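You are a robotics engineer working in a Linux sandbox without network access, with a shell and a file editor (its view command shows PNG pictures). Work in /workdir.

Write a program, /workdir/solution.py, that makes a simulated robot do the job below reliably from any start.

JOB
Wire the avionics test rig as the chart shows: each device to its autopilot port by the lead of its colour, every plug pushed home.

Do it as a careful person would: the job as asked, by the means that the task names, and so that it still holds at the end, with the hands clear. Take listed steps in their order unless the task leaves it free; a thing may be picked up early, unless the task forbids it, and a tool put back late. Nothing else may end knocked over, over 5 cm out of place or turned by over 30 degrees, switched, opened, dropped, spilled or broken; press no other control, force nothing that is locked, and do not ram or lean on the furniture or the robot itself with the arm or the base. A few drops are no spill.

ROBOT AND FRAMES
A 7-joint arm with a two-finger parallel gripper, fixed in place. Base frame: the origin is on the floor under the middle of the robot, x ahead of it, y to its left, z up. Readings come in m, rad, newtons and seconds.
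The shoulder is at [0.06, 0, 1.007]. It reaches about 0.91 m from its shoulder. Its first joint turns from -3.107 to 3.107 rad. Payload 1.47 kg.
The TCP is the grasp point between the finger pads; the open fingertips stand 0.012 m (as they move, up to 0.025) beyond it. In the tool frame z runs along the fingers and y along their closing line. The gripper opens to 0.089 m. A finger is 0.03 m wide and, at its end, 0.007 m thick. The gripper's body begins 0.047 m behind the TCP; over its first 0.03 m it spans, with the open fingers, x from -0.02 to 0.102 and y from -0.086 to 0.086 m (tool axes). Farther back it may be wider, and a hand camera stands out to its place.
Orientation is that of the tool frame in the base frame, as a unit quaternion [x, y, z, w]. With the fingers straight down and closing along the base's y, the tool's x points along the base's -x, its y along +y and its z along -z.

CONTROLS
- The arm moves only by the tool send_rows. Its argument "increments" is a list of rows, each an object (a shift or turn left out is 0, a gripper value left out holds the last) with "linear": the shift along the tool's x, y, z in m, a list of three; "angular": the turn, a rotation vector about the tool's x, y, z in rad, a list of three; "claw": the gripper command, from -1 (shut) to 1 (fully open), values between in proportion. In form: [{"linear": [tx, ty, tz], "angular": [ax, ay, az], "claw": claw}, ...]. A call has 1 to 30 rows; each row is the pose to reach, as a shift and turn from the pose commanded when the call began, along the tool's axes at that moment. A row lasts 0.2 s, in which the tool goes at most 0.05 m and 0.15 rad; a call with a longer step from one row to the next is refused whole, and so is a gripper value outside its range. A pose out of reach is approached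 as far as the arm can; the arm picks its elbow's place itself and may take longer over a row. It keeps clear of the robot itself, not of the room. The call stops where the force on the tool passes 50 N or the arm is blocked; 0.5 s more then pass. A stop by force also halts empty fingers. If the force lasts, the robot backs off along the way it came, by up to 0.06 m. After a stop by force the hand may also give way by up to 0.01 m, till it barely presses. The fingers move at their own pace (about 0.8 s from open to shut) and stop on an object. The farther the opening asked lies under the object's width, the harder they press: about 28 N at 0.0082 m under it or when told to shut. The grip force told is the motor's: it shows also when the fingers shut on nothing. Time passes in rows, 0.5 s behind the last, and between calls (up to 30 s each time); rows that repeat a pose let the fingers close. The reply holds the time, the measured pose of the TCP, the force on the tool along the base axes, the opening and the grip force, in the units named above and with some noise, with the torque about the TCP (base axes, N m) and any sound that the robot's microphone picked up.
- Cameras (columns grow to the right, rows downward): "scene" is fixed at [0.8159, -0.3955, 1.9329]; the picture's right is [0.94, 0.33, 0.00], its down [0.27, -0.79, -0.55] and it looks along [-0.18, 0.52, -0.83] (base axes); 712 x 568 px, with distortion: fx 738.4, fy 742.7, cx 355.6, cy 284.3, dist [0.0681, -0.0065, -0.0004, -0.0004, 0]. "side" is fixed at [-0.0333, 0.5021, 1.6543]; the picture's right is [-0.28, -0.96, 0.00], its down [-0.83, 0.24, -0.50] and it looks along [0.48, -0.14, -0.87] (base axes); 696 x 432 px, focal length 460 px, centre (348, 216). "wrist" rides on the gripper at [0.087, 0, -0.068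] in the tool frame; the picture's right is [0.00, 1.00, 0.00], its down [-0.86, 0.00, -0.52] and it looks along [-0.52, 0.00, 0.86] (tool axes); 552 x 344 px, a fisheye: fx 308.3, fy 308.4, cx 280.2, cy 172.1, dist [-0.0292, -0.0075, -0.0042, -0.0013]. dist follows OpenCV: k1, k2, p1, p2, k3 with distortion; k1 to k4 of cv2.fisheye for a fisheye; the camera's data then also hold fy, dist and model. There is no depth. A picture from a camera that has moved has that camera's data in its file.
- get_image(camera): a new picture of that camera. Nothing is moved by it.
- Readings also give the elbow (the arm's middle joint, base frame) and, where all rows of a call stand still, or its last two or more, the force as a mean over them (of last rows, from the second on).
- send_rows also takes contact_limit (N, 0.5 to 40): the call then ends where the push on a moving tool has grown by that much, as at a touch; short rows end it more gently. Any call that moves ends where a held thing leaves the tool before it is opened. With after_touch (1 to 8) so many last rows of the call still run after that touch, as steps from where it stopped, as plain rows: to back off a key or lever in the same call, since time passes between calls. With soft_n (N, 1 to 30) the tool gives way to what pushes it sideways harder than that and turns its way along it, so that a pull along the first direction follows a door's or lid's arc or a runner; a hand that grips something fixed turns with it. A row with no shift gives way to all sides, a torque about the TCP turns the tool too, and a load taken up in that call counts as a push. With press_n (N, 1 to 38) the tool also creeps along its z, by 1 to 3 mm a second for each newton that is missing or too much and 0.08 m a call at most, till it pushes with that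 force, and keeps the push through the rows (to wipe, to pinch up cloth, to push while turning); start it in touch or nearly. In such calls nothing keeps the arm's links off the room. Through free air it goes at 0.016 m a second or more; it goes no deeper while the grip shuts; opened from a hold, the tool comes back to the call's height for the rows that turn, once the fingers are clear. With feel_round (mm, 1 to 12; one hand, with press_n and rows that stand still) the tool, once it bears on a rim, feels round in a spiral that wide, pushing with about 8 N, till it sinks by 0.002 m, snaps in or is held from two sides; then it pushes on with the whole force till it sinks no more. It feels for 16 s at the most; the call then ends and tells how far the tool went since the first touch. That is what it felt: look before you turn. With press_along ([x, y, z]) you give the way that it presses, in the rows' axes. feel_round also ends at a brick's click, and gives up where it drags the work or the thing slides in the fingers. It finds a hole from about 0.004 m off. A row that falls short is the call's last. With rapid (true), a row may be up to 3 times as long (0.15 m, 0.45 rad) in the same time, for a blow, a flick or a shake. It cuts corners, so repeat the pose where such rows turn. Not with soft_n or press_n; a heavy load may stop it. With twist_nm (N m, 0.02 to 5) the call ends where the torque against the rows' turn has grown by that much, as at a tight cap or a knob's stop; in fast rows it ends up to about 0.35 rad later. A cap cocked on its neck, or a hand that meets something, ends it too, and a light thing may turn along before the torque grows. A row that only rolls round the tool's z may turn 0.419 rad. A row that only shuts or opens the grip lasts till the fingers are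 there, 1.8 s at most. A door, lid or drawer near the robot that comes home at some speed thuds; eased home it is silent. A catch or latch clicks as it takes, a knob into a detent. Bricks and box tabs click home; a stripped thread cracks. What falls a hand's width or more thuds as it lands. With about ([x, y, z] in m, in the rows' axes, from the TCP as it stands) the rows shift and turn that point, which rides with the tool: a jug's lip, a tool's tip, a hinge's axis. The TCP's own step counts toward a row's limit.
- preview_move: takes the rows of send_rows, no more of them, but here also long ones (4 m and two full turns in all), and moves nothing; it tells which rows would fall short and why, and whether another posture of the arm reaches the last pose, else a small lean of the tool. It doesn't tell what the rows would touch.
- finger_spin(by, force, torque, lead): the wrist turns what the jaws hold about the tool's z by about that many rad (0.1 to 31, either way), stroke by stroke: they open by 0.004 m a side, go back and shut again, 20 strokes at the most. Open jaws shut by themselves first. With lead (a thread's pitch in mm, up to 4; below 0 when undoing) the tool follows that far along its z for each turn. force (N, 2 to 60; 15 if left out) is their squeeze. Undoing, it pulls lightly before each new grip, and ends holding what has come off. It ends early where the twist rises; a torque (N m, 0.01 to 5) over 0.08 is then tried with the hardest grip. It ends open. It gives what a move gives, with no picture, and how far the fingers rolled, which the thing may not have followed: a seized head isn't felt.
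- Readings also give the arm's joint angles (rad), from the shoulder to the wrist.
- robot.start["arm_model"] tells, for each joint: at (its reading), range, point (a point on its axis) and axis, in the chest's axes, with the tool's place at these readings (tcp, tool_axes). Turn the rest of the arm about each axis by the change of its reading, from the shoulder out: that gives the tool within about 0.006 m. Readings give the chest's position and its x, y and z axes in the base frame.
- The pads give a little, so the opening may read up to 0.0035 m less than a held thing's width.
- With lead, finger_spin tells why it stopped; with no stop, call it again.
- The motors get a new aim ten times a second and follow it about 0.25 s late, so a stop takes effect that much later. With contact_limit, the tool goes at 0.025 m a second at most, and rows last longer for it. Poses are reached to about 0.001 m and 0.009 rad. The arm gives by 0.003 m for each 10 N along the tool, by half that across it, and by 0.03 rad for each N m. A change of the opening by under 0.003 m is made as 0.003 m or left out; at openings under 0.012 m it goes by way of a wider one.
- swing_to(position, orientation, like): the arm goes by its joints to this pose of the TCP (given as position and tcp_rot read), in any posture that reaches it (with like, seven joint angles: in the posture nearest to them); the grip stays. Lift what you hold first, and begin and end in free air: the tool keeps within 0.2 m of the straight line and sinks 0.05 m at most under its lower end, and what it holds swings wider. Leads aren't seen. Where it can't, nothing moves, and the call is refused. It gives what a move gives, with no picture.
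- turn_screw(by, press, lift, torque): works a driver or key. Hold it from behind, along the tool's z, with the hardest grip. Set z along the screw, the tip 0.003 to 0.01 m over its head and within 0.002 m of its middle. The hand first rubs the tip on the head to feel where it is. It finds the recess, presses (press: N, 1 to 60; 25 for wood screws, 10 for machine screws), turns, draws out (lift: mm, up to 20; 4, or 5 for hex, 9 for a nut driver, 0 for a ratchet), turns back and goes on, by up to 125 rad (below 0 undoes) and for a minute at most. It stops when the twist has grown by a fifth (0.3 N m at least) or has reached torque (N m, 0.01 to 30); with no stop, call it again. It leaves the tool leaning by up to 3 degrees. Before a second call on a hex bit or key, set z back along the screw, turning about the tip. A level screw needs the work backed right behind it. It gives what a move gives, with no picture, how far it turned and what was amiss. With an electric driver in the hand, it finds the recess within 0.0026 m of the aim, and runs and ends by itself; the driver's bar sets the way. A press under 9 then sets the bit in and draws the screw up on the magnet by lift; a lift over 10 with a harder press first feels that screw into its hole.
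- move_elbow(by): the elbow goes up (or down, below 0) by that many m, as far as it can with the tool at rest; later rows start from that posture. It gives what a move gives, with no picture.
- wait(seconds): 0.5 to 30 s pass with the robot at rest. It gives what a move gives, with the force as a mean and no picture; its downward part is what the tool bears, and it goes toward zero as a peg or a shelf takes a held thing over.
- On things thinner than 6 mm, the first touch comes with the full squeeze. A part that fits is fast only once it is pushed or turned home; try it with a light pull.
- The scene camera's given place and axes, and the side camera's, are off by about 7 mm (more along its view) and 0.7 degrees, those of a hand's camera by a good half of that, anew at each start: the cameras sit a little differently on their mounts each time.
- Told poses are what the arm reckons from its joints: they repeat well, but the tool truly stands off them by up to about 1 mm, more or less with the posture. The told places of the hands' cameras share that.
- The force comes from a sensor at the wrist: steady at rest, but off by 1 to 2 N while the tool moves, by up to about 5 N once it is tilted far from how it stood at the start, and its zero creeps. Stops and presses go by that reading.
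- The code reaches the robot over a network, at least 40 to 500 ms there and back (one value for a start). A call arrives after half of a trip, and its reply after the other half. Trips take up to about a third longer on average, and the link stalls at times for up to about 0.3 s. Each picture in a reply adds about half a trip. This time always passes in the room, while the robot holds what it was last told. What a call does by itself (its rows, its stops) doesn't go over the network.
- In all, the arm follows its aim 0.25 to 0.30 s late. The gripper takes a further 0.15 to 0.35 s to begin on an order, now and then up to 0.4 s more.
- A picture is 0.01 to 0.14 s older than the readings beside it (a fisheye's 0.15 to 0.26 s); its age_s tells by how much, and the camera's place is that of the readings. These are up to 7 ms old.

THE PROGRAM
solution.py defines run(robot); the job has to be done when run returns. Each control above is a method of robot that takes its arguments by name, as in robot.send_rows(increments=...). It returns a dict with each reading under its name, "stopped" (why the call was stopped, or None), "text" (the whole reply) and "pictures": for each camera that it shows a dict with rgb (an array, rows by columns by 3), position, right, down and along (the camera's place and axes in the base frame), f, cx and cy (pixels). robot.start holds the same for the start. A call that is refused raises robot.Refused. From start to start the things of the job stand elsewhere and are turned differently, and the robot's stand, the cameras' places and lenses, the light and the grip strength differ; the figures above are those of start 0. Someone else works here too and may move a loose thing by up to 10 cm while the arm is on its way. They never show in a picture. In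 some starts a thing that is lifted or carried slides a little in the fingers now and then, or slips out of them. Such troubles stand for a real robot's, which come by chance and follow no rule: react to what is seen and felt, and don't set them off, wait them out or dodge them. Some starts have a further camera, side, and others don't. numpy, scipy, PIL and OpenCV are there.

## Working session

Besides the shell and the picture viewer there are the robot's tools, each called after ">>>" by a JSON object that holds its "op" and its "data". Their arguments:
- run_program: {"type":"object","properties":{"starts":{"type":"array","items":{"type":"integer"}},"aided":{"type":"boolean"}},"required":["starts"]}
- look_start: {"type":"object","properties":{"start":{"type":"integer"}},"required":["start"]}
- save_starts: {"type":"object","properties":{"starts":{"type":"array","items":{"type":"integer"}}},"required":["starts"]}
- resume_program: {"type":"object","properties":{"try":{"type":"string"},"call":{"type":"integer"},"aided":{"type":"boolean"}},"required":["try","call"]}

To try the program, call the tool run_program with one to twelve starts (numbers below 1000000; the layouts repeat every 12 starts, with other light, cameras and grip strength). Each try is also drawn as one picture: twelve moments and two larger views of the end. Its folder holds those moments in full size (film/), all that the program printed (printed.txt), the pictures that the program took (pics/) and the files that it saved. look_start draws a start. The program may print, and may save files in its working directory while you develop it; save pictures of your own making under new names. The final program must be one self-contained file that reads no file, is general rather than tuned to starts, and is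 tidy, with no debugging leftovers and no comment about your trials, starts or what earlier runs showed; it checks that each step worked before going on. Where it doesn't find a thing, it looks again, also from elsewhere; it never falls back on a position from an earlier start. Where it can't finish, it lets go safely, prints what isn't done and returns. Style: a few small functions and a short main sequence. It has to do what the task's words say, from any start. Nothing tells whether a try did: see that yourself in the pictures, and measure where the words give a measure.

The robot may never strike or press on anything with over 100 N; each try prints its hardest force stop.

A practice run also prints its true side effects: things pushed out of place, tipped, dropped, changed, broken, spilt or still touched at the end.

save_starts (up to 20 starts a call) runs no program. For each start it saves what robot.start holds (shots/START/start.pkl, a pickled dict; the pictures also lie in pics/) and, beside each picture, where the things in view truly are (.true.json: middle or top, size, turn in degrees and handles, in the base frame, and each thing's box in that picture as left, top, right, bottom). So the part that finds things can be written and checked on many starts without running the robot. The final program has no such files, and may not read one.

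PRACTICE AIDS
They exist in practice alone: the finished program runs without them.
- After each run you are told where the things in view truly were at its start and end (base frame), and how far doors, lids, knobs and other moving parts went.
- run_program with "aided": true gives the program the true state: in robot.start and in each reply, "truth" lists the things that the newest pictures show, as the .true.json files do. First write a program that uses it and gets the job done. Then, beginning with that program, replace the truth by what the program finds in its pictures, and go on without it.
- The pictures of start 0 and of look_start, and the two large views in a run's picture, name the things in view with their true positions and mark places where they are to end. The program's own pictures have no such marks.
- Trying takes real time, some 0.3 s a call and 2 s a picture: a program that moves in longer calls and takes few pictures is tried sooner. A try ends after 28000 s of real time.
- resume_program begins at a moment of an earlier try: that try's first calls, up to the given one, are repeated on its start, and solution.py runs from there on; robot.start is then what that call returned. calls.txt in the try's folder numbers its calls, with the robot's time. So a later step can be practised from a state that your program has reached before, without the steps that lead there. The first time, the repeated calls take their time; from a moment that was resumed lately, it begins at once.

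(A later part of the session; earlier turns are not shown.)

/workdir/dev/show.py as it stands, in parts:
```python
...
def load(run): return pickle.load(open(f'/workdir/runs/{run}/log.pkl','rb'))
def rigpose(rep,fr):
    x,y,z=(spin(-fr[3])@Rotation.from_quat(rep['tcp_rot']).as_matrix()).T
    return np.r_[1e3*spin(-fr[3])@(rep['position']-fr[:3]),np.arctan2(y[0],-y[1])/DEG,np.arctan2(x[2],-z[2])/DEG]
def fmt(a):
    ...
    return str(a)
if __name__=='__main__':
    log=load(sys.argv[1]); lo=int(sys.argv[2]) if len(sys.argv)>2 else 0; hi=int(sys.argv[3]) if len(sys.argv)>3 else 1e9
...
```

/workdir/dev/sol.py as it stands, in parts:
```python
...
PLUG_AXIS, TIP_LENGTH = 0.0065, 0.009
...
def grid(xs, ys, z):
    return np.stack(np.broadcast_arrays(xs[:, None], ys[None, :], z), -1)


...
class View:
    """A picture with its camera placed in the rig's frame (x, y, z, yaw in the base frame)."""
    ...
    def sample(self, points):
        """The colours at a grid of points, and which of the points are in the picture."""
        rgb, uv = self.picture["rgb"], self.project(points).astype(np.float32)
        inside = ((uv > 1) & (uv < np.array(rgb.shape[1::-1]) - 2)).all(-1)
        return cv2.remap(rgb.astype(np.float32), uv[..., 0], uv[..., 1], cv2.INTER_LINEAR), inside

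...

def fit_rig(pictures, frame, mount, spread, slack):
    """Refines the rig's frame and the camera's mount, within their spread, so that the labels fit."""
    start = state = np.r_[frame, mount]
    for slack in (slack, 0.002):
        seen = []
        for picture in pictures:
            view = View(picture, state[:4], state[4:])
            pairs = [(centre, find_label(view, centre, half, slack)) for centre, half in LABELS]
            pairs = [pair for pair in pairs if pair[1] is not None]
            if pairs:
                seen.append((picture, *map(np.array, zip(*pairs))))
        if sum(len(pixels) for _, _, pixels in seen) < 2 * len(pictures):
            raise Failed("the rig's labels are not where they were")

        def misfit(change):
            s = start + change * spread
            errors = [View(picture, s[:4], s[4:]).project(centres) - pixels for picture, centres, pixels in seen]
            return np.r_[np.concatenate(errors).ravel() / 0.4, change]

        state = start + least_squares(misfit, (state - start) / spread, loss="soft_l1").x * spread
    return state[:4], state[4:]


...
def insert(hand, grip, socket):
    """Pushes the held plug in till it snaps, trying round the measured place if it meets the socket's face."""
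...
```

```bash
cd /workdir && python dev/show.py 009_start0 0 75 | cut -c1-200
```

```text
> locate_rig 
< match_rig 0.7737 [0.6048 0.4063 0.7300 0.8116]
  1 9s -69.7 0.1 260.9 -0.0 15.1 w88.8 F -0 -0 -1 J3=0.0  swing_to   
  2 pic
< match_rig 0.7288 [0.6033 0.4049 0.7300 0.7854]
< fit_rig [0.6031 0.4065 0.7264 0.7849] [0.0000 0.0000 -0.0000 -0.0000 -0.0000 -0.0000]
  3 12s -69.6 219.0 110.6 0.1 10.3 w88.8 F -0 -0 -1 J3=0.0  swing_to   
  4 pic
  5 16s -40.0 100.5 110.2 -89.9 15.0 w88.8 F -0 -0 -0 J3=-0.4  swing_to   
  6 pic
  7 20s -70.3 0.0 109.7 -0.1 -0.1 w88.8 F 0 -0 -0 J3=0.0  swing_to   
  8 pic
  9 22s -80.3 0.2 110.8 0.0 35.4 w88.8 F -0 -0 -1 J3=0.4  swing_to   
  10 pic
  11 27s -39.9 -99.7 110.3 90.0 14.8 w88.8 F 0 -0 -0 J3=0.3  swing_to   
  12 pic
  13 30s -70.2 -199.9 109.6 -0.1 15.1 w88.8 F -0 -0 -1 J3=0.0  swing_to   
  14 pic
< fit_rig [0.6001 0.4034 0.7293 0.7854] [0.0000 0.0052 -0.0007 0.0017 -0.0000 -0.0000]
< fit_rig [0.6002 0.4036 0.7294 0.7855] [-0.0001 0.0051 -0.0009 0.0019 0.0001 -0.0001]
  15 35s -140.0 -0.2 300.1 -0.0 14.9 w88.8 F -0 -0 -1 J3=0.1  swing_to   
  16 pic
< survey g(-69,-70,-93°,1.45) r(-121,78,-102°,1.44) w(-146,7,-93°,1.40) g(-41,290,87°,1.39) w(-141,366,90°,1.39) p(-188,-42,90°,1.37) p(-196,-403,-93°,1.30) b(-192,74,-96°,1.29) r(-61,433,81°,1.28) y(
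< choose y(-22,18,81°,1.25) ELEVATOR y(-82,-336,-99°,1.12)
> inspect y(-22,18,81°,1.25) 
  17 40s -31.5 -40.6 99.9 81.1 15.1 w88.8 F -0 -0 -0 J3=0.3  swing_to   
  18 pic
< inspect y(-18,23,81°,1.38)
> plan_grasp y(-18,23,81°,1.38)
< plan_grasp 33.2279 True 0.0090
> take_by_ends y(-18,23,81°,1.38) 0.0090
  19 46s -26.7 23.6 90.1 -9.1 -0.1 w36.3 F -0 -0 -0 J3=-0.1     
  20 48s -25.8 23.7 61.1 -9.1 -0.0 w36.3 F -0 -0 -0 J3=-0.1     
  21 50s -26.9 24.5 34.6 -9.1 -0.1 w36.3 F -0 -0 0 J3=-0.1 lim3    
  22 52s -27.4 24.7 34.9 -9.3 -0.0 w26.0 F 1 -1 1 J3=-0.1     
< take_by_ends y(-18,23,81°,1.38) [-0.0269 0.0244 0.0349 -0.1571 0.0000]
> set_down y(-18,23,81°,1.38) [-0.0269 0.0244 0.0349 -0.1571 0.0000]
  23 54s -86.9 49.6 49.2 -9.1 -0.0 w26.0 F 0 -0 -0 J3=-0.1     
  24 56s -85.4 49.6 35.5 -9.1 -0.0 w26.0 F -0 -0 -0 J3=-0.1 lim3    
> let_go 
  25 58s -85.7 49.4 35.6 -9.1 0.1 w34.0 F -0 -0 -0 J3=-0.1     
  26 59s -86.6 49.1 150.0 -9.3 0.1 w34.0 F -0 -0 -0 J3=-0.1     
  27 61s -140.8 -0.3 299.6 0.1 14.8 w34.0 F -0 -0 -1 J3=-0.1  swing_to   
  28 63s -139.9 -0.2 299.6 -0.0 14.9 w88.8 F -0 -0 -1 J3=-0.1     
  29 pic
< survey g(-71,-70,-96°,1.47) r(-121,78,-99°,1.47) w(-146,7,-93°,1.44) p(-188,-42,90°,1.39) w(-142,366,93°,1.38) g(-41,290,87°,1.38) y(-77,44,99°,1.32) b(-192,74,-96°,1.31) p(-196,-403,-93°,1.27) r(-6
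< choose g(-71,-70,-96°,1.47) COMPASS g(-41,290,87°,1.38)
> inspect g(-71,-70,-96°,1.47) 
  30 68s -64.8 -10.1 99.7 -96.0 14.8 w88.8 F -0 0 -0 J3=-0.1  swing_to   
  31 pic
< inspect g(-77,-64,-96°,1.48)
> plan_grasp g(-77,-64,-96°,1.48)
< plan_grasp 1.9072 False -0.0080
> take_by_sides g(-77,-64,-96°,1.48) -0.0080 COMPASS
  32 71s -75.4 -47.6 86.0 -95.8 6.1 w25.5 F -0 0 -0 J3=-0.0     
  33 73s -75.3 -47.3 56.7 -95.8 6.2 w25.5 F -0 0 -0 J3=-0.0     
  34 76s -75.6 -56.1 31.5 -96.3 6.1 w25.5 F -0 0 -0 J3=-0.0 lim3    
  35 78s -75.8 -56.0 31.4 -96.3 6.1 w16.1 F -0 0 -0 J3=-0.0     
< take_by_sides g(-77,-64,-96°,1.48) [-0.0761 -0.0555 0.0314 -1.6755 0.1047]
> plan_pull g(-77,-64,-96°,1.48) [-0.0761 -0.0555 0.0314 -1.6755 0.1047] COMPASS g(-41,290,87°,1.38)
< plan_pull -0.1550 -0.3500
> carry g(-77,-64,-96°,1.48) [-0.0761 -0.0555 0.0314 -1.6755 0.1047] COMPASS -0.1550 -0.3500
  36 80s -153.9 -55.6 77.2 -95.8 6.1 w16.1 F -0 -0 -0 J3=-0.0     
  37 92s -154.0 -341.8 77.0 -95.8 6.1 w16.1 F -0 0 -0 J3=-0.1 lim6    
  38 99s -41.9 -230.3 56.8 -0.3 6.1 w16.1 F -0 -0 -1 J3=0.3     
> insert g(-77,-64,-96°,1.48) [-0.0761 -0.0555 0.0314 -1.6755 0.1047] COMPASS
  39 pic
< fit_rig [0.6003 0.4037 0.7292 0.7855] [-0.0001 0.0051 -0.0009 0.0019 0.0001 -0.0001]
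  40 101s -35.7 -229.7 55.9 -0.3 6.1 w16.1 F -0 -0 -1 J3=0.3     
  41 104s -30.4 -231.2 55.0 -0.2 5.4 w16.1 F -3 -0 -0 J3=0.3 lim24  STOP  
  42 105s -34.9 -230.7 55.0 0.2 6.0 w16.1 F -0 -0 -1 J3=0.3     
  43 106s -34.8 -230.2 57.2 0.3 6.0 w16.1 F -0 0 -1 J3=0.3     
  44 109s -30.2 -230.5 55.3 0.2 4.9 w16.1 F -2 0 -1 J3=0.3 lim24  STOP  
  45 110s -34.9 -230.1 57.5 -0.3 5.9 w16.1 F -0 -0 -1 J3=0.3     
  46 112s -35.5 -229.0 56.2 -0.3 5.8 w16.1 F -0 -0 -1 J3=0.3     
  47 114s -30.5 -230.0 54.7 -0.4 5.2 w16.1 F -2 -0 -1 J3=0.3 lim24  STOP  
  48 115s -34.4 -228.3 56.7 0.2 6.4 w16.1 F -0 -0 -1 J3=0.3     
  49 116s -34.8 -231.5 56.1 0.1 6.3 w16.1 F -0 -0 -1 J3=0.3     
  50 119s -30.0 -233.6 54.6 0.1 4.7 w16.1 F -2 0 0 J3=0.3 lim24  STOP  
  51 120s -34.7 -233.7 54.7 0.1 4.7 w16.1 F -0 -0 -0 J3=0.3     
  52 121s -35.6 -230.1 53.9 0.1 5.6 w16.1 F -0 -0 -1 J3=0.3     
  53 124s -30.3 -230.9 52.4 -0.0 5.0 w16.1 F -3 0 -1 J3=0.3 lim24  STOP  
  54 125s -35.0 -229.3 53.8 -0.0 6.0 w16.1 F -0 0 -0 J3=0.3     
  55 126s -34.6 -229.7 59.8 -0.0 5.9 w16.1 F -0 0 -1 J3=0.3     
  56 129s -30.5 -231.9 58.3 -0.0 5.6 w16.1 F -3 -1 -1 J3=0.3 lim24  STOP  
  57 130s -34.3 -229.7 60.0 -0.1 6.0 w16.1 F -1 -0 -1 J3=0.3     
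  58 131s -45.1 -230.1 59.8 -0.1 6.0 w16.1 F -0 -0 -1 J3=0.3     
! insert the green plug does not go into COMPASS
> set_down g(-77,-64,-96°,1.48) [-0.0761 -0.0555 0.0314 -1.6755 0.1047]
  59 134s -92.2 -193.7 59.6 -0.1 6.0 w16.1 F -0 -0 -0 J3=0.3     
  60 136s -92.2 -193.5 31.5 -0.0 6.0 w16.1 F -0 0 -1 J3=0.3 lim3    
> let_go 
  61 137s -92.2 -193.5 31.6 -0.0 6.0 w23.9 F -0 -0 -1 J3=0.3     
  62 140s -92.6 -193.6 149.8 -0.1 6.0 w23.9 F -0 -0 -1 J3=0.3     
  63 141s -140.5 0.1 299.6 0.0 14.8 w23.9 F -0 -0 -1 J3=0.0  swing_to   
  64 143s -140.2 0.2 299.6 0.1 15.1 w88.8 F -0 -0 -1 J3=0.0     
  65 pic
< survey r(-121,78,-102°,1.47) w(-146,7,-93°,1.46) g(-100,19,108°,1.45) p(-188,-42,90°,1.39) w(-142,366,93°,1.36) b(-192,74,-96°,1.32) p(-196,-403,-93°,1.30) y(-130,34,111°,1.29) g(-86,-200,21°,1.28) 
< choose r(-121,78,-102°,1.47) POWER r(-61,433,84°,1.25)
> inspect r(-121,78,-102°,1.47) 
  66 149s -108.4 136.3 99.8 -102.1 15.2 w88.8 F -0 0 -0 J3=-0.1  swing_to   
  67 pic
< inspect r(-127,83,-102°,1.51)
> plan_grasp r(-127,83,-102°,1.51)
< plan_grasp 0.0000 False 0.0000
> take_by_sides r(-127,83,-102°,1.51) 0.0000 POWER
  68 152s -125.5 93.4 84.3 -101.9 13.8 w28.1 F -0 0 -0 J3=-0.1     
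  69 153s -124.2 93.0 54.8 -101.8 14.1 w28.1 F 0 -0 0 J3=-0.1     
  70 155s -125.1 93.6 29.4 -101.8 14.1 w28.1 F -0 0 -0 J3=-0.1 lim3    
  71 157s -125.2 93.7 29.6 -101.8 14.1 w16.1 F -0 0 0 J3=-0.1     
! take_by_sides the red plug does not lie right in the fingers
> let_go 
  72 158s -125.2 93.7 29.6 -101.8 14.1 w23.9 F -0 0 -0 J3=-0.1     
  73 161s -125.7 93.9 149.8 -101.8 14.1 w23.9 F -0 0 -0 J3=-0.1     
  74 164s -140.0 -0.6 299.2 0.1 15.0 w23.9 F -0 0 -1 J3=0.0  swing_to   
  75 166s -139.9 -0.3 299.4 0.1 15.0 w88.8 F -0 0 -1 J3=0.0     
```

```bash
cd /workdir && python dev/show.py 009_start2 42 75 | cut -c1-200;  python dev/show.py 009_start3 10 24 | cut -c1-200; python dev/show.py 009_start3 110 137 | cut -c1-200
```

```text
  42 92s -20.4 -229.8 56.2 -0.1 5.8 w24.1 F 0 0 0 J3=0.2     
  43 94s -60.0 -229.4 149.5 -0.1 5.8 w24.1 F 0 0 0 J3=0.2     
  44 96s -140.0 0.1 300.1 -0.0 15.1 w24.1 F 0 0 0 J3=0.1  swing_to   
  45 97s -139.8 -0.3 299.9 -0.0 14.9 w88.7 F -0 0 0 J3=0.1     
  46 pic
< survey w(-101,179,75°,1.44) r(-203,-9,-108°,1.44) w(-106,-170,-81°,1.42) g(-143,82,96°,1.41) r(-112,338,78°,1.39) b(-160,37,-93°,1.33) y(-57,-27,93°,1.32) p(-200,-71,93°,1.29) p(-199,-432,-93°,1.26)
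< choose g(-143,82,96°,1.41) 7
> inspect g(-143,82,96°,1.41) 
  47 101s -136.5 21.8 99.7 96.1 15.1 w88.7 F -0 0 0 J3=0.2  swing_to   
  48 pic
< inspect g(-143,81,96°,1.48)
> plan_grasp g(-143,81,96°,1.48)
< plan_grasp 2.4000 False 0.0160
> take_by_sides g(-143,81,96°,1.48) 0.0160 7
  49 104s -143.6 88.6 86.2 96.0 6.1 w26.5 F -0 -0 0 J3=0.2     
  50 104s -143.6 88.8 55.9 96.0 5.7 w26.5 F -0 0 0 J3=0.2     
  51 107s -142.3 72.7 31.4 96.0 5.8 w26.5 F 0 0 1 J3=0.2 lim3    
  52 108s -142.3 72.7 31.6 96.0 6.2 w16.0 F -0 0 1 J3=0.2     
< take_by_sides g(-143,81,96°,1.48) [-0.1421 0.0725 0.0316 1.6755 0.1047]
> plan_pull g(-143,81,96°,1.48) [-0.1421 0.0725 0.0316 1.6755 0.1047] 7
< plan_pull -0.1430 -0.1080
> carry g(-143,81,96°,1.48) [-0.1421 0.0725 0.0316 1.6755 0.1047] 7 -0.1430 -0.1080
  53 110s -141.8 72.3 76.9 96.0 6.2 w16.0 F 0 0 -0 J3=0.2     
  54 118s -149.2 -114.2 76.7 47.9 6.0 w16.0 F -0 0 0 J3=-0.0 lim6    
  55 123s -42.4 -108.0 56.3 -0.1 6.1 w16.0 F 0 0 0 J3=-0.2     
> insert g(-143,81,96°,1.48) [-0.1421 0.0725 0.0316 1.6755 0.1047] 7
  56 pic
< fit_rig [0.7081 -0.0336 0.7289 -0.0002] [0.0010 0.0028 0.0046 0.0001 0.0100 -0.0111]
  57 124s -35.9 -107.0 56.3 -0.1 6.1 w16.0 F 0 0 0 J3=-0.2     
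  58 128s -15.3 -108.1 56.8 0.0 5.2 w16.0 F -15 3 6 J3=-0.2 lim24    
! insert a pose is out of the arm's reach
> set_down g(-143,81,96°,1.48) [-0.1421 0.0725 0.0316 1.6755 0.1047]
  59 130s -80.9 -100.2 56.1 0.1 6.9 w16.0 F 0 0 1 J3=-0.2     
! set_down a pose is out of the arm's reach
> let_go 
  60 132s -80.9 -100.2 55.8 0.1 6.9 w24.1 F 0 -0 0 J3=-0.2     
  61 133s -81.0 -99.8 150.6 0.1 6.9 w24.1 F 0 0 0 J3=-0.2     
  62 135s -139.9 0.7 300.1 0.1 15.1 w24.1 F 0 0 0 J3=0.0  swing_to   
  63 136s -139.9 0.2 299.9 0.0 15.1 w88.7 F 0 0 0 J3=0.0     
  64 pic
< survey w(-84,33,78°,1.43) r(-203,-9,-108°,1.43) g(-94,-88,15°,1.42) r(-112,338,78°,1.37) y(-57,-26,93°,1.36) b(-160,23,-96°,1.34) p(-200,-70,93°,1.31) p(-199,-432,-93°,1.26) b(-164,391,93°,1.22) o(-
< choose g(-94,-88,15°,1.42) 7
> inspect g(-94,-88,15°,1.42) 
  65 140s -151.3 -103.1 100.8 14.9 15.1 w88.7 F 0 0 0 J3=-0.1  swing_to   
  66 pic
< inspect g(-94,-87,18°,1.49)
> plan_grasp g(-94,-87,18°,1.49)
< plan_grasp 1.2000 False 0.0080
> take_by_sides g(-94,-87,18°,1.49) 0.0080 7
  67 142s -95.3 -87.1 85.4 18.1 6.1 w26.5 F 0 0 0 J3=-0.1     
  68 143s -94.9 -87.1 55.8 18.1 5.9 w26.5 F 0 0 0 J3=-0.1     
  69 145s -102.1 -89.8 31.0 18.1 6.1 w26.5 F 0 0 0 J3=-0.1 lim3    
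  70 147s -102.0 -89.7 31.1 18.1 6.1 w16.0 F -0 0 1 J3=-0.1     
< take_by_sides g(-94,-87,18°,1.49) [-0.1021 -0.0896 0.0311 0.3142 0.1047]
> plan_pull g(-94,-87,18°,1.49) [-0.1021 -0.0896 0.0311 0.3142 0.1047] 7
< plan_pull -0.0940 -0.1080
> carry g(-94,-87,18°,1.49) [-0.1021 -0.0896 0.0311 0.3142 0.1047] 7 -0.0940 -0.1080
  71 148s -102.4 -89.6 76.0 18.1 5.9 w16.0 F -0 0 0 J3=-0.1     
  72 150s -101.8 -109.2 76.6 9.0 5.9 w16.0 F 0 0 0 J3=-0.1 lim6    
  73 152s -43.0 -107.9 55.5 -0.1 6.1 w16.0 F 0 0 0 J3=-0.2     
> insert g(-94,-87,18°,1.49) [-0.1021 -0.0896 0.0311 0.3142 0.1047] 7
  74 pic
< fit_rig [0.7081 -0.0338 0.7289 -0.0002] [0.0010 0.0028 0.0046 0.0001 0.0100 -0.0111]
  75 154s -35.1 -108.1 55.6 -0.1 6.2 w16.0 F -0 0 0 J3=-0.2     
  10 pic
  11 26s -40.1 -99.7 109.7 90.0 14.9 w88.7 F -0 -0 -0 J3=0.1  swing_to   
  12 pic
  13 29s -70.3 -200.1 110.1 -0.1 15.2 w88.7 F -1 -0 -0 J3=-0.1  swing_to   
  14 pic
< fit_rig [0.5621 -0.0344 0.7316 -0.0000] [-0.0002 0.0012 -0.0016 -0.0048 0.0060 -0.0001]
< fit_rig [0.5621 -0.0345 0.7316 -0.0001] [-0.0002 0.0012 -0.0016 -0.0048 0.0059 0.0001]
  15 35s -139.7 0.3 300.2 0.1 15.1 w88.7 F -0 -0 -0 J3=-0.0  swing_to   
  16 pic
< survey r(-86,17,-99°,1.40) g(-30,-57,-93°,1.38) p(-201,-52,93°,1.31) w(-154,53,-93°,1.31) r(-34,374,84°,1.30) g(-23,303,87°,1.28) w(-138,412,93°,1.27) b(-201,379,90°,1.26) b(-213,20,-93°,1.25) p(-19
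< choose g(-30,-57,-93°,1.38) COMPASS g(-23,303,87°,1.28)
> inspect g(-30,-57,-93°,1.38) 
  17 40s -26.6 2.6 99.1 -92.8 15.0 w88.7 F -0 1 0 J3=-0.2  swing_to   
  18 pic
< inspect g(-31,-57,-93°,1.47)
> plan_grasp g(-31,-57,-93°,1.47)
< plan_grasp 25.0000 True 0.0000
> take_by_ends g(-31,-57,-93°,1.47) 0.0000
  19 45s -31.5 -56.6 91.5 -3.3 0.2 w36.5 F -0 0 -0 J3=-0.0     
  20 46s -30.7 -56.7 60.5 -3.3 0.2 w36.5 F -0 0 -1 J3=-0.0     
  21 48s -31.4 -56.6 35.5 -3.3 0.2 w36.5 F -0 0 0 J3=-0.0 lim3    
  22 50s -30.7 -57.2 36.9 -2.9 0.3 w0.0 F 0 -1 2 J3=-0.0     
! take_by_ends the green plug does not lie right in the fingers
> let_go 
  23 52s -31.2 -56.5 37.4 -3.0 0.2 w7.2 F -1 1 3 J3=-0.0     
  24 54s -60.5 -56.0 148.3 -3.1 0.2 w8.4 F -1 -0 -1 J3=-0.0     
  110 255s -22.4 330.2 54.9 0.0 6.0 w24.1 F -1 -0 -0 J3=0.1     
  111 257s -60.2 329.8 149.9 -0.1 6.1 w24.1 F -1 1 -0 J3=0.1     
  112 260s -139.8 1.0 300.2 0.2 15.1 w24.1 F -1 0 -0 J3=-0.0  swing_to   
  113 262s -139.8 0.9 300.1 0.2 15.1 w88.7 F -1 0 -0 J3=-0.0     
  114 pic
< survey r(-85,17,-99°,1.45) g(-29,-61,-93°,1.40) w(-154,53,-96°,1.37) p(-202,-52,93°,1.34) w(-138,411,90°,1.28) b(-213,20,-93°,1.28) b(-201,379,90°,1.25) o(-136,30,-87°,1.24) p(-192,-411,-93°,1.23) r
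< choose o(-136,30,-87°,1.24) 1
> inspect o(-136,30,-87°,1.24) 
  115 267s -138.5 89.6 100.3 -86.8 14.9 w88.7 F -1 0 -0 J3=-0.0  swing_to   
  116 pic
< inspect o(-136,30,-87°,1.38)
> plan_grasp o(-136,30,-87°,1.38)
< plan_grasp 30.9079 True 0.0090
> take_by_ends o(-136,30,-87°,1.38) 0.0090
  117 272s -127.7 31.0 90.2 2.6 0.5 w36.0 F -1 0 -1 J3=-0.3     
  118 273s -127.2 30.2 60.2 3.0 -0.0 w36.0 F -1 0 -1 J3=-0.3     
  119 276s -127.1 30.4 35.9 3.0 0.2 w36.0 F -0 1 0 J3=-0.4 lim3    
  120 277s -127.2 30.1 36.5 3.0 0.1 w0.0 F -2 -0 4 J3=-0.4     
! take_by_ends the orange plug does not lie right in the fingers
> let_go 
  121 279s -127.7 30.1 37.3 3.0 0.1 w8.1 F -1 -0 2 J3=-0.4     
  122 281s -128.1 30.3 148.6 3.0 0.4 w8.1 F -1 0 -0 J3=-0.4     
  123 283s -140.4 -0.5 300.2 0.0 14.9 w8.1 F -1 -0 -0 J3=-0.0  swing_to   
  124 285s -140.2 -0.4 299.9 0.0 14.8 w88.7 F -1 0 -0 J3=-0.0     
  125 pic
< survey r(-85,17,-99°,1.44) g(-29,-61,-93°,1.38) w(-154,53,-96°,1.33) p(-201,-52,93°,1.28) b(-213,20,-96°,1.28) w(-137,411,90°,1.26) b(-200,378,93°,1.26) p(-192,-411,-93°,1.22) o(-135,28,-87°,1.21) r
< choose o(-135,28,-87°,1.21) 1
> inspect o(-135,28,-87°,1.21) 
  126 290s -138.2 88.2 100.3 -87.0 15.1 w88.7 F -1 0 -0 J3=-0.0  swing_to   
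  127 pic
< inspect o(-136,28,-87°,1.41)
> plan_grasp o(-136,28,-87°,1.41)
< plan_grasp 28.1323 True 0.0090
> take_by_ends o(-136,28,-87°,1.41) 0.0090
  128 295s -127.3 28.3 90.4 3.0 0.2 w36.0 F -1 0 -0 J3=-0.3     
  129 296s -127.7 28.0 59.9 2.9 -0.1 w36.0 F -0 0 0 J3=-0.3     
  130 298s -127.5 27.7 35.3 3.0 -0.1 w36.0 F -1 0 0 J3=-0.4 lim3    
  131 300s -126.9 27.7 36.9 3.0 -0.1 w0.0 F 0 1 -0 J3=-0.4   STOP  
  132 301s -126.6 27.7 37.3 3.0 -0.1 w0.0 F -0 0 -0 J3=-0.4     
! take_by_ends the orange plug does not lie right in the fingers
> let_go 
  133 302s -126.5 27.7 37.4 3.0 -0.1 w8.1 F -0 1 0 J3=-0.4     
  134 304s -126.8 27.4 150.3 3.0 0.0 w8.1 F -1 1 -0 J3=-0.4     
  135 306s -139.9 -0.4 300.5 0.0 15.1 w8.1 F -0 1 -1 J3=-0.0  swing_to   
  136 308s -140.0 0.0 300.1 0.0 15.1 w88.4 F -1 0 -1 J3=-0.0     
  137 pic
< survey r(-85,17,-99°,1.43) g(-29,-61,-93°,1.38) w(-154,53,-96°,1.35) p(-201,-52,93°,1.31) w(-138,411,90°,1.27) b(-213,20,-93°,1.27) b(-201,379,90°,1.26) p(-192,-412,-93°,1.26) o(-135,26,-87°,1.18) r
```

```bash
cd /workdir && cat > dev/brief.py <<'E'
"""brief.py RUN...: one line per attempt"""
import sys; sys.path.insert(0,'/workdir/dev')
from show import *
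for run in sys.argv[1:]:
    log=load(run); n=0; line=''; last=None; t=0
    print('===',run,end='')
    for e in log:
        if e[0]=='call':
            n=e[5]
            if 'position' in e[3]:
                last=e[3]; fr=e[4][0]; t=last['time_s']
                if last.get('heard'): line+=' ['+str(last['heard'])+' x%.0f]'%rigpose(last,fr)[0]
                if last['stopped'] and 'contact_limit' not in e[2]: line+=' STOP(%s)'%last['stopped'][:25]
        elif e[0]=='out':
            if e[1]=='locate_rig': line+=' '+fmt(lastfit)
            if e[1]=='fit_rig': lastfit=e[2]
            if e[1]=='choose': print(line); line='%d %.0fs %s'%(n,t,e[2][1])
            if e[1]=='inspect': line+=' '+fmt(e[2])
            if e[1]=='plan_grasp': line+=' c%.0f %s%.0f'%(e[2][0],'E' if e[2][1] else 'S',e[2][2]*1e3)
            if e[1]=='plan_pull': line+=' pull%.0f,%.0f'%(e[2][0]*1e3,e[2][1]*1e3)
            if e[1] in('take_by_sides','take_by_ends'): line+=' w%.1f'%(last['gripper_width']*1e3)
            if e[1]=='set_down': line+=' down'
        elif e[0]=='err': line+=' !%s:%s w%.1f@%d'%(e[1],' '.join(e[2].split()[-4:]),last['gripper_width']*1e3,n)
        elif e[0]=='refused': line+=' REFUSED '+e[3][:60]
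    print(line)
E
python dev/brief.py 009_start{4,5,6,7,8,9,10,11}
```

```text
=== 009_start4 [0.6606 0.0163 0.7307 0.0013] [0.0025 0.0051 0.0034 -0.0017 -0.0020 -0.0062]
20 38s ELEVATOR y(-12,-48,87°,1.27) c38 E9 !take_by_ends:right in the fingers w0.0@26
35 65s COMPASS g(-23,38,-93°,1.42) c25 E0 w26.0 down
52 97s COMPASS g(-57,38,-93°,1.46) c0 S0 w16.0 pull-145,-230 [snap x-22]
69 140s 7 g(-112,74,69°,1.49) c47 S16 w16.0 pull-112,-108 [snap x-23]
90 185s POWER r(-109,9,-81°,1.50) c0 S0 !take_by_sides:right in the fingers w16.0@96
105 212s ELEVATOR y(-11,-48,87°,1.26) c37 E9 w26.0 down
122 245s AILERON o(-120,-54,72°,1.39) c3 S16 w16.0 pull-45,360 [snap x-22]
140 294s 1 o(-88,21,-81°,1.37) c27 E6 w26.0 down
153 317s 1 o(-66,26,-81°,1.39) c0 S0 w16.0 pull-80,108 [snap x-22]
172 353s 5 w(-142,46,-93°,1.48) c0 S0 w16.0 pull-145,-186 [snap x-21]
189 395s MOTOR w(-140,195,84°,1.50) c0 S0 w16.5 pull-140,165 [snap x-24]
206 426s ELEVATOR y(-57,-43,87°,1.27) c132 S-24
214 440s RADIO b(-189,3,-84°,1.43) c0 S0 w16.0 pull-185,-165 [snap x-21]
231 478s 4 b(-218,104,108°,1.49) c0 S0 w16.0 pull-190,0 [snap x-23]
250 518s RUDDER p(-205,-57,93°,1.48) c0 S0 w16.0 pull-165,340 [snap x-21]
269 571s 2 p(-170,-24,-63°,1.45) c0 S0 w16.0 pull-170,72 [snap x-21]
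288 610s POWER r(-108,15,-75°,1.49) c28 E9 !take_by_ends:right in the fingers w0.0@294
301 634s ELEVATOR y(-57,-43,87°,1.24) c129 S-24 w16.0 pull-55,365 STOP(stopped in row 4: the hel) !insert:plug has slipped out w0.0@312 down
=== 009_start5 [0.5598 0.0645 0.7277 -0.0014] [-0.0016 -0.0003 0.0039 0.0034 0.0071 0.0020]
20 41s COMPASS g(-46,25,-93°,1.42) c0 S0 w16.0 pull-115,-350 [snap x-24]
38 92s 7 g(-91,18,75°,1.45) c81 E9
44 103s 7 g(-92,18,72°,1.44) c60 E9 w26.0 down
57 128s 7 g(-80,39,69°,1.46) c0 S0 w16.0 pull-80,-108 [snap x-19] !insert:of the arm's reach w16.0@70 [pop x-91] !set_down:of the arm's reach w16.0@71
76 170s 7 g(-83,-105,15°,1.45) c4 S0 w16.0 pull-83,-108 [snap x-21]
97 208s ELEVATOR y(-71,-53,90°,1.27) c0 S0 w16.0 pull-45,365 [snap x-22]
115 259s 3 y(-50,10,-75°,1.35) c0 S0 w16.0 pull-80,36 [snap x-24]
136 298s POWER r(-74,-20,-69°,1.50) c0 S0 !take_by_sides:right in the fingers w16.0@142
151 327s AILERON o(-141,-58,90°,1.40) c2 S16 w16.0 pull-95,330 [snap x-21] !insert:of the arm's reach w16.0@165 STOP(stopped in row 7: the for) down
174 386s AILERON o(-17,328,-9°,1.15) c29 S-8 w16.3 pull-45,330 STOP(stopped in row 5: the hel) !insert:plug has slipped out w0.0@184 down
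=== 009_start6 [0.4419 -0.4924 0.7312 -0.7890] [-0.0012 0.0038 0.0022 0.0047 0.0027 0.0044]
18 33s COMPASS g(-13,67,-93°,1.47) c28 E-9 !take_by_ends:right in the fingers w0.0@24
31 54s ELEVATOR y(-27,-73,87°,1.40) c25 E0 w26.0 down
46 80s ELEVATOR y(-56,-77,87°,1.41) c0 S0 w16.0 pull-55,365 [snap x-22]
64 132s 3 y(-54,8,-84°,1.40) c0 S0 w16.0 pull-80,36 [snap x-23]
83 164s POWER r(-87,-19,-84°,1.55) c0 S0 !take_by_sides:right in the fingers w16.0@89
96 185s COMPASS g(-12,62,-96°,1.16) c396 E-9
104 198s 5 w(-152,28,-87°,1.52) c0 S0 w16.0 pull-155,-36 [snap x-24]
121 229s MOTOR w(-170,252,96°,1.51) c0 S0 w16.0 pull-170,165 [snap x-22]
141 268s AILERON o(-155,-44,90°,1.41) c1 S0 w16.0 pull-155,330 [snap x-22]
160 317s 1 o(-183,43,-99°,1.43) c3 S0 w16.0 pull-183,108 [snap x-23]
179 353s POWER r(-87,-19,-84°,1.45) c7 S48 !take_by_sides:right in the fingers w16.0@185
192 377s RUDDER p(-200,-56,93°,1.47) c0 S0 w16.0 pull-145,220 [snap x-23]
209 418s 2 p(-181,-67,-99°,1.45) c0 S0 w16.0 pull-181,72 [snap x-23]
230 457s RADIO b(-227,48,-96°,1.46) c0 S0 w16.0 pull-205,-165 [snap x-22]
247 496s 4 b(-220,104,111°,1.47) c0 S0 w16.0 pull-190,0 [snap x-22]
268 536s POWER r(-86,-19,-84°,1.39) c6 S40 !take_by_sides:right in the fingers w16.0@274
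=== 009_start7 [0.5255 0.4053 0.7298 0.7848] [-0.0029 0.0004 0.0005 0.0014 -0.0005 0.0119]
16 32s ELEVATOR y(-23,-49,99°,1.42) c31 E3 w26.0 down
31 62s POWER r(-28,73,-96°,1.54) c25 E0 !take_by_ends:right in the fingers w26.0@37
42 84s ELEVATOR y(-60,-109,96°,1.43) c1 S0 w15.9 pull-85,365 [snap x-22]
60 138s 3 y(-50,7,-78°,1.43) c1 S0 w15.9 pull-80,36 [snap x-21]
81 178s COMPASS g(-72,-53,-99°,1.47) c0 S0 w15.9 pull-165,-350 [snap x-21]
98 224s 7 g(-84,5,66°,1.48) c2 S8 w15.9 pull-84,-108 [snap x-20]
115 259s 5 w(-144,31,-90°,1.51) c0 S0 w15.9 pull-145,-36 [snap x-21]
132 293s MOTOR w(-157,255,93°,1.53) c0 S0 w15.9 pull-157,165 [snap x-20]
149 327s AILERON o(-148,-69,87°,1.42) c0 S0 w15.9 pull-145,330 [snap x-21]
167 376s 1 o(-183,43,-99°,1.42) c25 E0 w26.0 down
180 402s 1 o(-167,37,-99°,1.44) c0 S0 w15.9 pull-167,108 [snap x-20]
197 437s POWER r(-62,-132,-132°,1.45) c4 S24 !take_by_sides:right in the fingers w15.9@203
208 458s RUDDER p(-194,-52,90°,1.51) c0 S0 w15.9 pull-135,340 [snap x-20]
226 509s 2 p(-157,-25,-66°,1.49) c0 S0 w15.9 pull-157,72 [snap x-20]
243 543s RADIO b(-209,54,-93°,1.47) c0 S0 w15.9 pull-205,-165 [snap x-20]
260 586s 4 b(-217,105,108°,1.49) c0 S0 w15.9 pull-190,0 [snap x-19]
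277 622s POWER r(-63,-133,-129°,1.45) c2 S16 !take_by_sides:right in the fingers w15.9@283
288 644s POWER r(-64,-134,-126°,1.46) c1 S8 !take_by_sides:right in the fingers w15.9@294
299 666s POWER r(-65,-134,-126°,1.46) c1 S8 !take_by_sides:right in the fingers w15.9@305
=== 009_start8 [0.7095 -0.0360 0.7290 0.0003] [0.0010 -0.0010 0.0014 -0.0013 0.0061 0.0120]
16 28s POWER r(-17,-1,-87°,1.53) c27 E-6 !take_by_ends:right in the fingers w0.0@22
27 50s COMPASS g(-23,60,-93°,1.26) c99 E0
33 60s ELEVATOR y(-21,-68,99°,1.44) c31 E6 w26.1 down
46 83s ELEVATOR y(-59,-71,99°,1.42) c0 S0 w15.9 pull-95,365 [snap x-24]
64 131s 3 y(-68,7,-75°,1.40) c0 S0 w15.9 pull-80,36 [snap x-19]
81 160s POWER r(-17,-5,-87°,1.53) c227 E-9
87 170s COMPASS g(-23,60,-87°,1.24) c312 E-9
93 179s AILERON o(-141,-56,87°,1.41) c3 S0 w15.9 pull-85,330 [snap x-24]
111 226s 1 o(-127,19,-93°,1.42) c29 E6 w26.1 down
124 248s 1 o(-104,14,-93°,1.40) c0 S0 w15.9 pull-104,108 [snap x-21]
143 284s 5 w(-145,35,-81°,1.52) c0 S0 w15.9 pull-145,-186 [snap x-22]
160 323s MOTOR w(-141,220,72°,1.51) c2 S-16 w15.9 pull-141,165 [snap x-22]
179 358s RADIO b(-212,50,-90°,1.46) c0 S0 w15.9 pull-205,-165 [snap x-21]
196 397s 4 b(-225,100,114°,1.46) c0 S0 w15.9 pull-190,0 [snap x-23]
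217 437s RUDDER p(-144,-62,75°,1.48) c39 S-48 !take_by_sides:right in the fingers w0.0@223
=== 009_start9 [0.7078 -0.0357 0.7271 0.0019] [0.0009 0.0029 -0.0006 -0.0030 -0.0019 -0.0008]
20 34s ELEVATOR y(-44,-34,78°,1.39) c0 S0 w16.0 pull-55,365 [snap x-21]
38 79s 3 y(-87,9,-87°,1.40) c0 S0 w16.0 pull-87,36 [snap x-19]
59 113s COMPASS g(-66,64,-105°,1.43) c1 S-8 w16.0 pull-125,-350 [snap x-18]
77 162s 7 g(-77,47,84°,1.34) c6 S-40 !take_by_sides:right in the fingers w2.0@83
88 181s 7 g(-71,68,81°,1.32) c6 S-40 !take_by_sides:at the green plug w25.6@93
98 198s 7 g(-59,77,81°,1.30) c65 S-48 !take_by_sides:at the green plug w25.6@103
108 215s 7 g(-62,81,84°,1.30) c40 S-48 !take_by_sides:at the green plug w25.6@113
118 232s POWER r(-110,64,-87°,1.51) c0 S0 !take_by_sides:right in the fingers w16.0@124
=== 009_start10 [0.4399 -0.4197 0.7297 -0.7864] [0.0036 -0.0007 0.0014 0.0107 0.0036 0.0022]
16 36s POWER r(-20,67,-99°,1.49) c29 E-6 !take_by_ends:right in the fingers w0.0@22
29 64s AILERON o(-50,-42,75°,1.40) c5 S0 w16.1 pull-65,330 [snap x-23]
47 115s 1 o(-105,2,-102°,1.40) c6 S16 w16.1 pull-105,108 !insert:of the arm's reach w16.1@60 !set_down:of the arm's reach w16.1@61
66 159s 1 o(-83,103,-18°,1.36) c6 S8 w16.1 pull-83,108 [snap x-19] !insert:of the arm's reach w16.1@78 [pop x-86] !set_down:of the arm's reach w16.1@79
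84 194s 1 o(-74,149,6°,1.41) c15 S8 w16.1 pull-80,108 [snap x-22]
105 236s COMPASS g(-59,55,-93°,1.45) c0 S0 w16.1 pull-115,-350 [snap x-19]
123 291s 7 g(-55,15,69°,1.45) c2 S8 w16.1 pull-80,-108 [snap x-21]
144 336s POWER r(-20,62,-99°,1.52) c181 E-9
154 358s 5 w(-152,67,-75°,1.42) c27 E6 w26.0 down
169 389s 5 w(-131,75,-72°,1.48) c0 S0 w16.1 pull-135,-366 [snap x-20]
188 446s MOTOR w(-158,1,72°,1.52) c26 E0 w26.0 down
201 473s MOTOR w(-143,-4,66°,1.52) c0 S0 w16.1 pull-143,165 [snap x-22]
218 514s ELEVATOR y(-135,117,-150°,1.40) c5 S32 w16.1 pull-185,365 [snap x-19] !insert:of the arm's reach w16.1@232 [pop x-63] !set_down:of the arm's reach w16.1@233
=== 009_start11 [0.6584 -0.0344 0.7292 0.0032] [0.0013 0.0007 -0.0022 -0.0006 0.0109 -0.0002]
16 30s COMPASS g(-27,32,-87°,1.48) c25 E0 w25.9 down
29 54s ELEVATOR y(-46,-47,93°,1.40) c0 S0 w15.9 pull-165,365 [snap x-23]
47 104s 3 y(-126,13,-84°,1.39) c14 S0 w15.9 pull-126,36 [snap x-21]
64 134s COMPASS g(-59,46,-99°,1.27) c122 S-16
70 144s POWER r(-85,3,-87°,1.54) c16 S0 !take_by_sides:right in the fingers w15.9@76
81 163s AILERON o(-141,-36,87°,1.38) c0 S0 w15.9 pull-105,330 [snap x-23]
99 207s 1 o(-130,28,-84°,1.40) c28 E9 w25.9 down
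112 231s 1 o(-130,105,-81°,1.40) c0 S0 w15.9 pull-130,108 [snap x-21]
129 261s 5 w(-148,54,-90°,1.50) c0 S0 w15.9 pull-145,-246 [snap x-18] !insert:of the arm's reach w15.9@143 [pop x-52] !set_down:of the arm's reach w15.9@144
149 308s 5 w(-46,-52,15°,1.52) c0 S0 w15.9 pull-105,-276 [snap x-20] !insert:of the arm's reach w15.9@162 [pop x-52] !set_down:of the arm's reach w15.9@163
168 350s COMPASS g(-59,45,-99°,1.27) c131 S-16
```

```bash
cd /workdir && cat dev/mont.py && cat > dev/pv.py <<'E'
"""pv.py OUT RUN:N[:r|h|s] ... : raw (r), hover-rectified (h) or survey-rectified (s) picture at/after call N"""
import sys; sys.path.insert(0,'/workdir/dev')
from show import *
from mont import mont
def pic(log,n):
    for i,e in enumerate(log):
        if e[0]=='call' and e[5]>=n and e[3].get('pictures'):
            p=e[3]['pictures']; return i,e[5],(p.get('wrist') or list(p.values())[0]),e[4]
def rect(view,xs,ys,cell,z=PLUG_AXIS):
    pts=grid(np.arange(xs[1],xs[0],-cell),np.arange(ys[1],ys[0],-cell),z)
    rgb,ins=view.sample(pts); return np.ascontiguousarray(np.uint8(rgb*ins[...,None]))
if __name__=='__main__':
    ims=[]; logs={}
    for a in sys.argv[3:]:
        run,n,*k=a.split(':'); k=k[0] if k else 'r'
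        log=logs.setdefault(run,None) or load(run); logs[run]=log
        i,n,p,(fr,mo)=pic(log,int(n)); v=View(p,fr,mo)
        if k=='r': im=p['rgb'].copy()
        elif k=='s': im=rect(v,(-0.26,0.07),(-0.48,0.48),0.001)
        else:
            pl=[e[2] for e in log[i:] if e[0]=='out' and e[1]=='inspect'][0]
            im=rect(v,(pl['x']-0.086,pl['x']+0.086),(pl['y']-0.1,pl['y']+0.1),0.0005)
        cv2.putText(im,'%s:%d'%(run[-7:],n),(3,14),0,0.45,(255,0,255),1); ims.append(im)
    H=max(i.shape[0] for i in ims); W=max(i.shape[1] for i in ims); cols=int(sys.argv[2])
    ims=[np.pad(i,((0,H-i.shape[0]+2),(0,W-i.shape[1]+2),(0,0))) for i in ims]
    while len(ims)%cols: ims.append(ims[0]*0)
    cv2.imwrite(sys.argv[1],np.vstack([np.hstack(ims[i:i+cols]) for i in range(0,len(ims),cols)])[...,::-1])
E
python dev/pv.py tmp/a.png 4 009_start1:128:h 009_start2:154:h 009_start4:208:h 009_start5:40:h 009_start6:98:h 009_start8:29:h 009_start8:83:h 009_start8:219:h 009_start9:79:h 009_start10:146:h 009_start11:66:h 009_start7:169:h
```

```text
import sys, cv2, numpy as np
def mont(ims, cols, scale=1.0):
    ims=[cv2.resize(i,None,fx=scale,fy=scale,interpolation=cv2.INTER_CUBIC if scale>1 else cv2.INTER_AREA) for i in ims]
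    h=max(i.shape[0] for i in ims); w=max(i.shape[1] for i in ims)
    rows=(len(ims)+cols-1)//cols
    out=np.zeros((rows*h,cols*w,3),np.uint8)
    for k,i in enumerate(ims):
        if i.ndim==2: i=np.dstack([i]*3)
        out[k//cols*h:k//cols*h+i.shape[0],k%cols*w:k%cols*w+i.shape[1]]=i
    return out
if __name__=='__main__':
    out,cols,scale=sys.argv[1],int(sys.argv[2]),float(sys.argv[3])
    ims=[]
    for f in sys.argv[4:]:
        i=cv2.imread(f); cv2.putText(i,f.split('/')[-1][:-4],(3,12),0,0.4,(0,255,255),1); ims.append(i)
    cv2.imwrite(out,mont(ims,cols,scale))Traceback (most recent call last):
  File "/workdir/dev/pv.py", line 22, in <module>
    im=rect(v,(pl['x']-0.086,pl['x']+0.086),(pl['y']-0.1,pl['y']+0.1),0.0005)
               ~~^^^^^
TypeError: list indices must be integers or slices, not str
```

View /workdir/tmp/a.png

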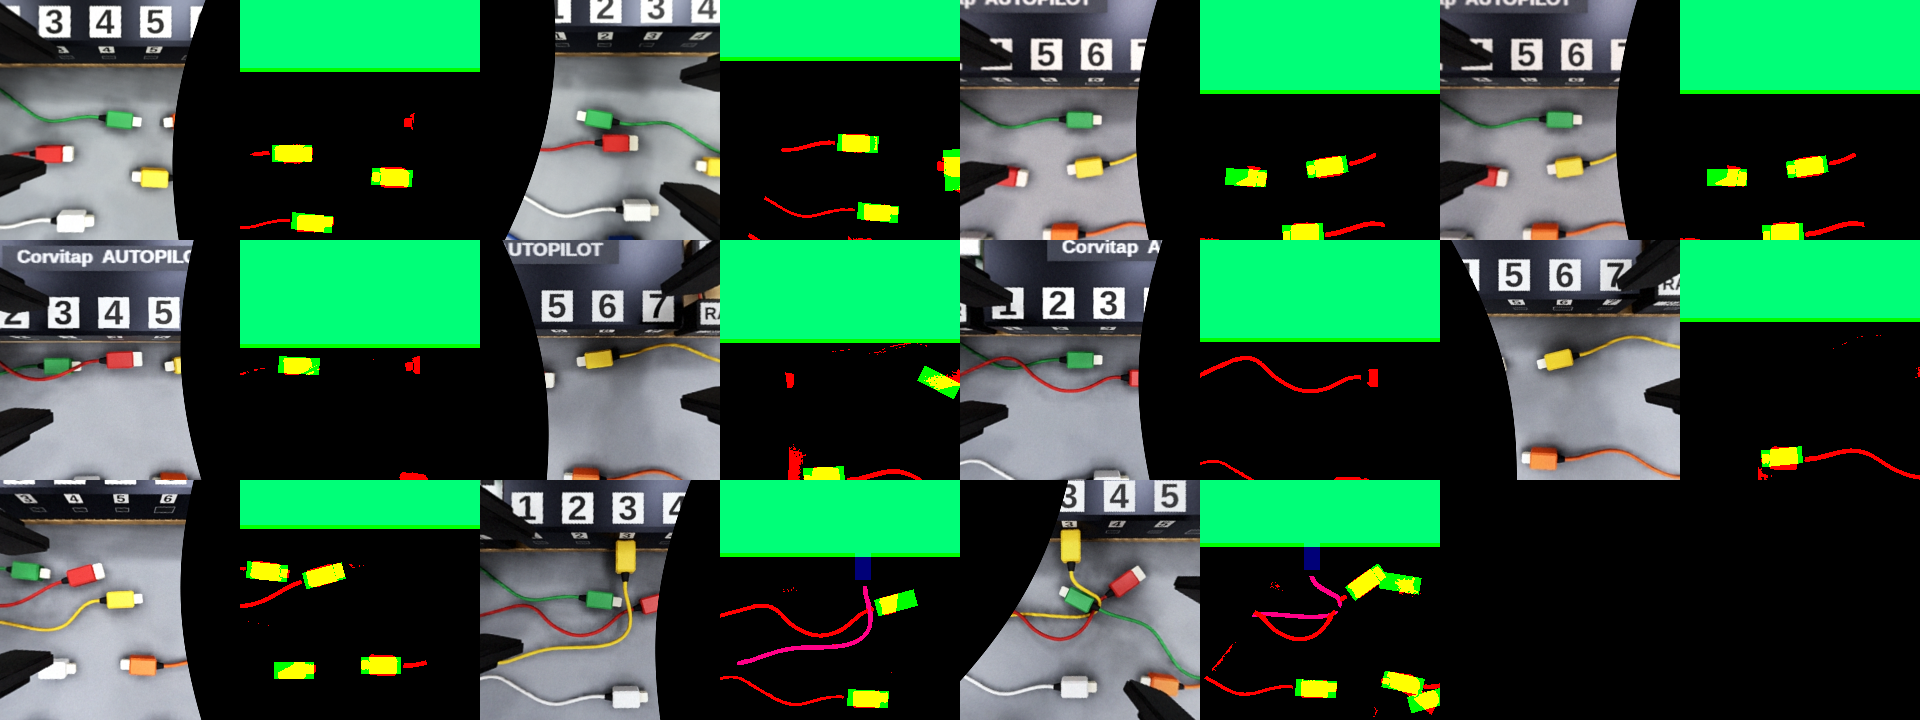

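```bash
cd /workdir && sed -i "s/pl=\[e\[2\] for e in log\[i:\]/pl=[e[2][0] for e in log[i:]/" dev/pv.py && python dev/pv.py tmp/a.png 4 009_start1:128:h 009_start2:154:h 009_start4:208:h 009_start5:40:h 009_start6:98:h 009_start8:29:h 009_start8:83:h 009_start8:219:h 009_start9:79:h 009_start10:146:h 009_start11:66:h 009_start7:169:h
```

```text
(no output)
```

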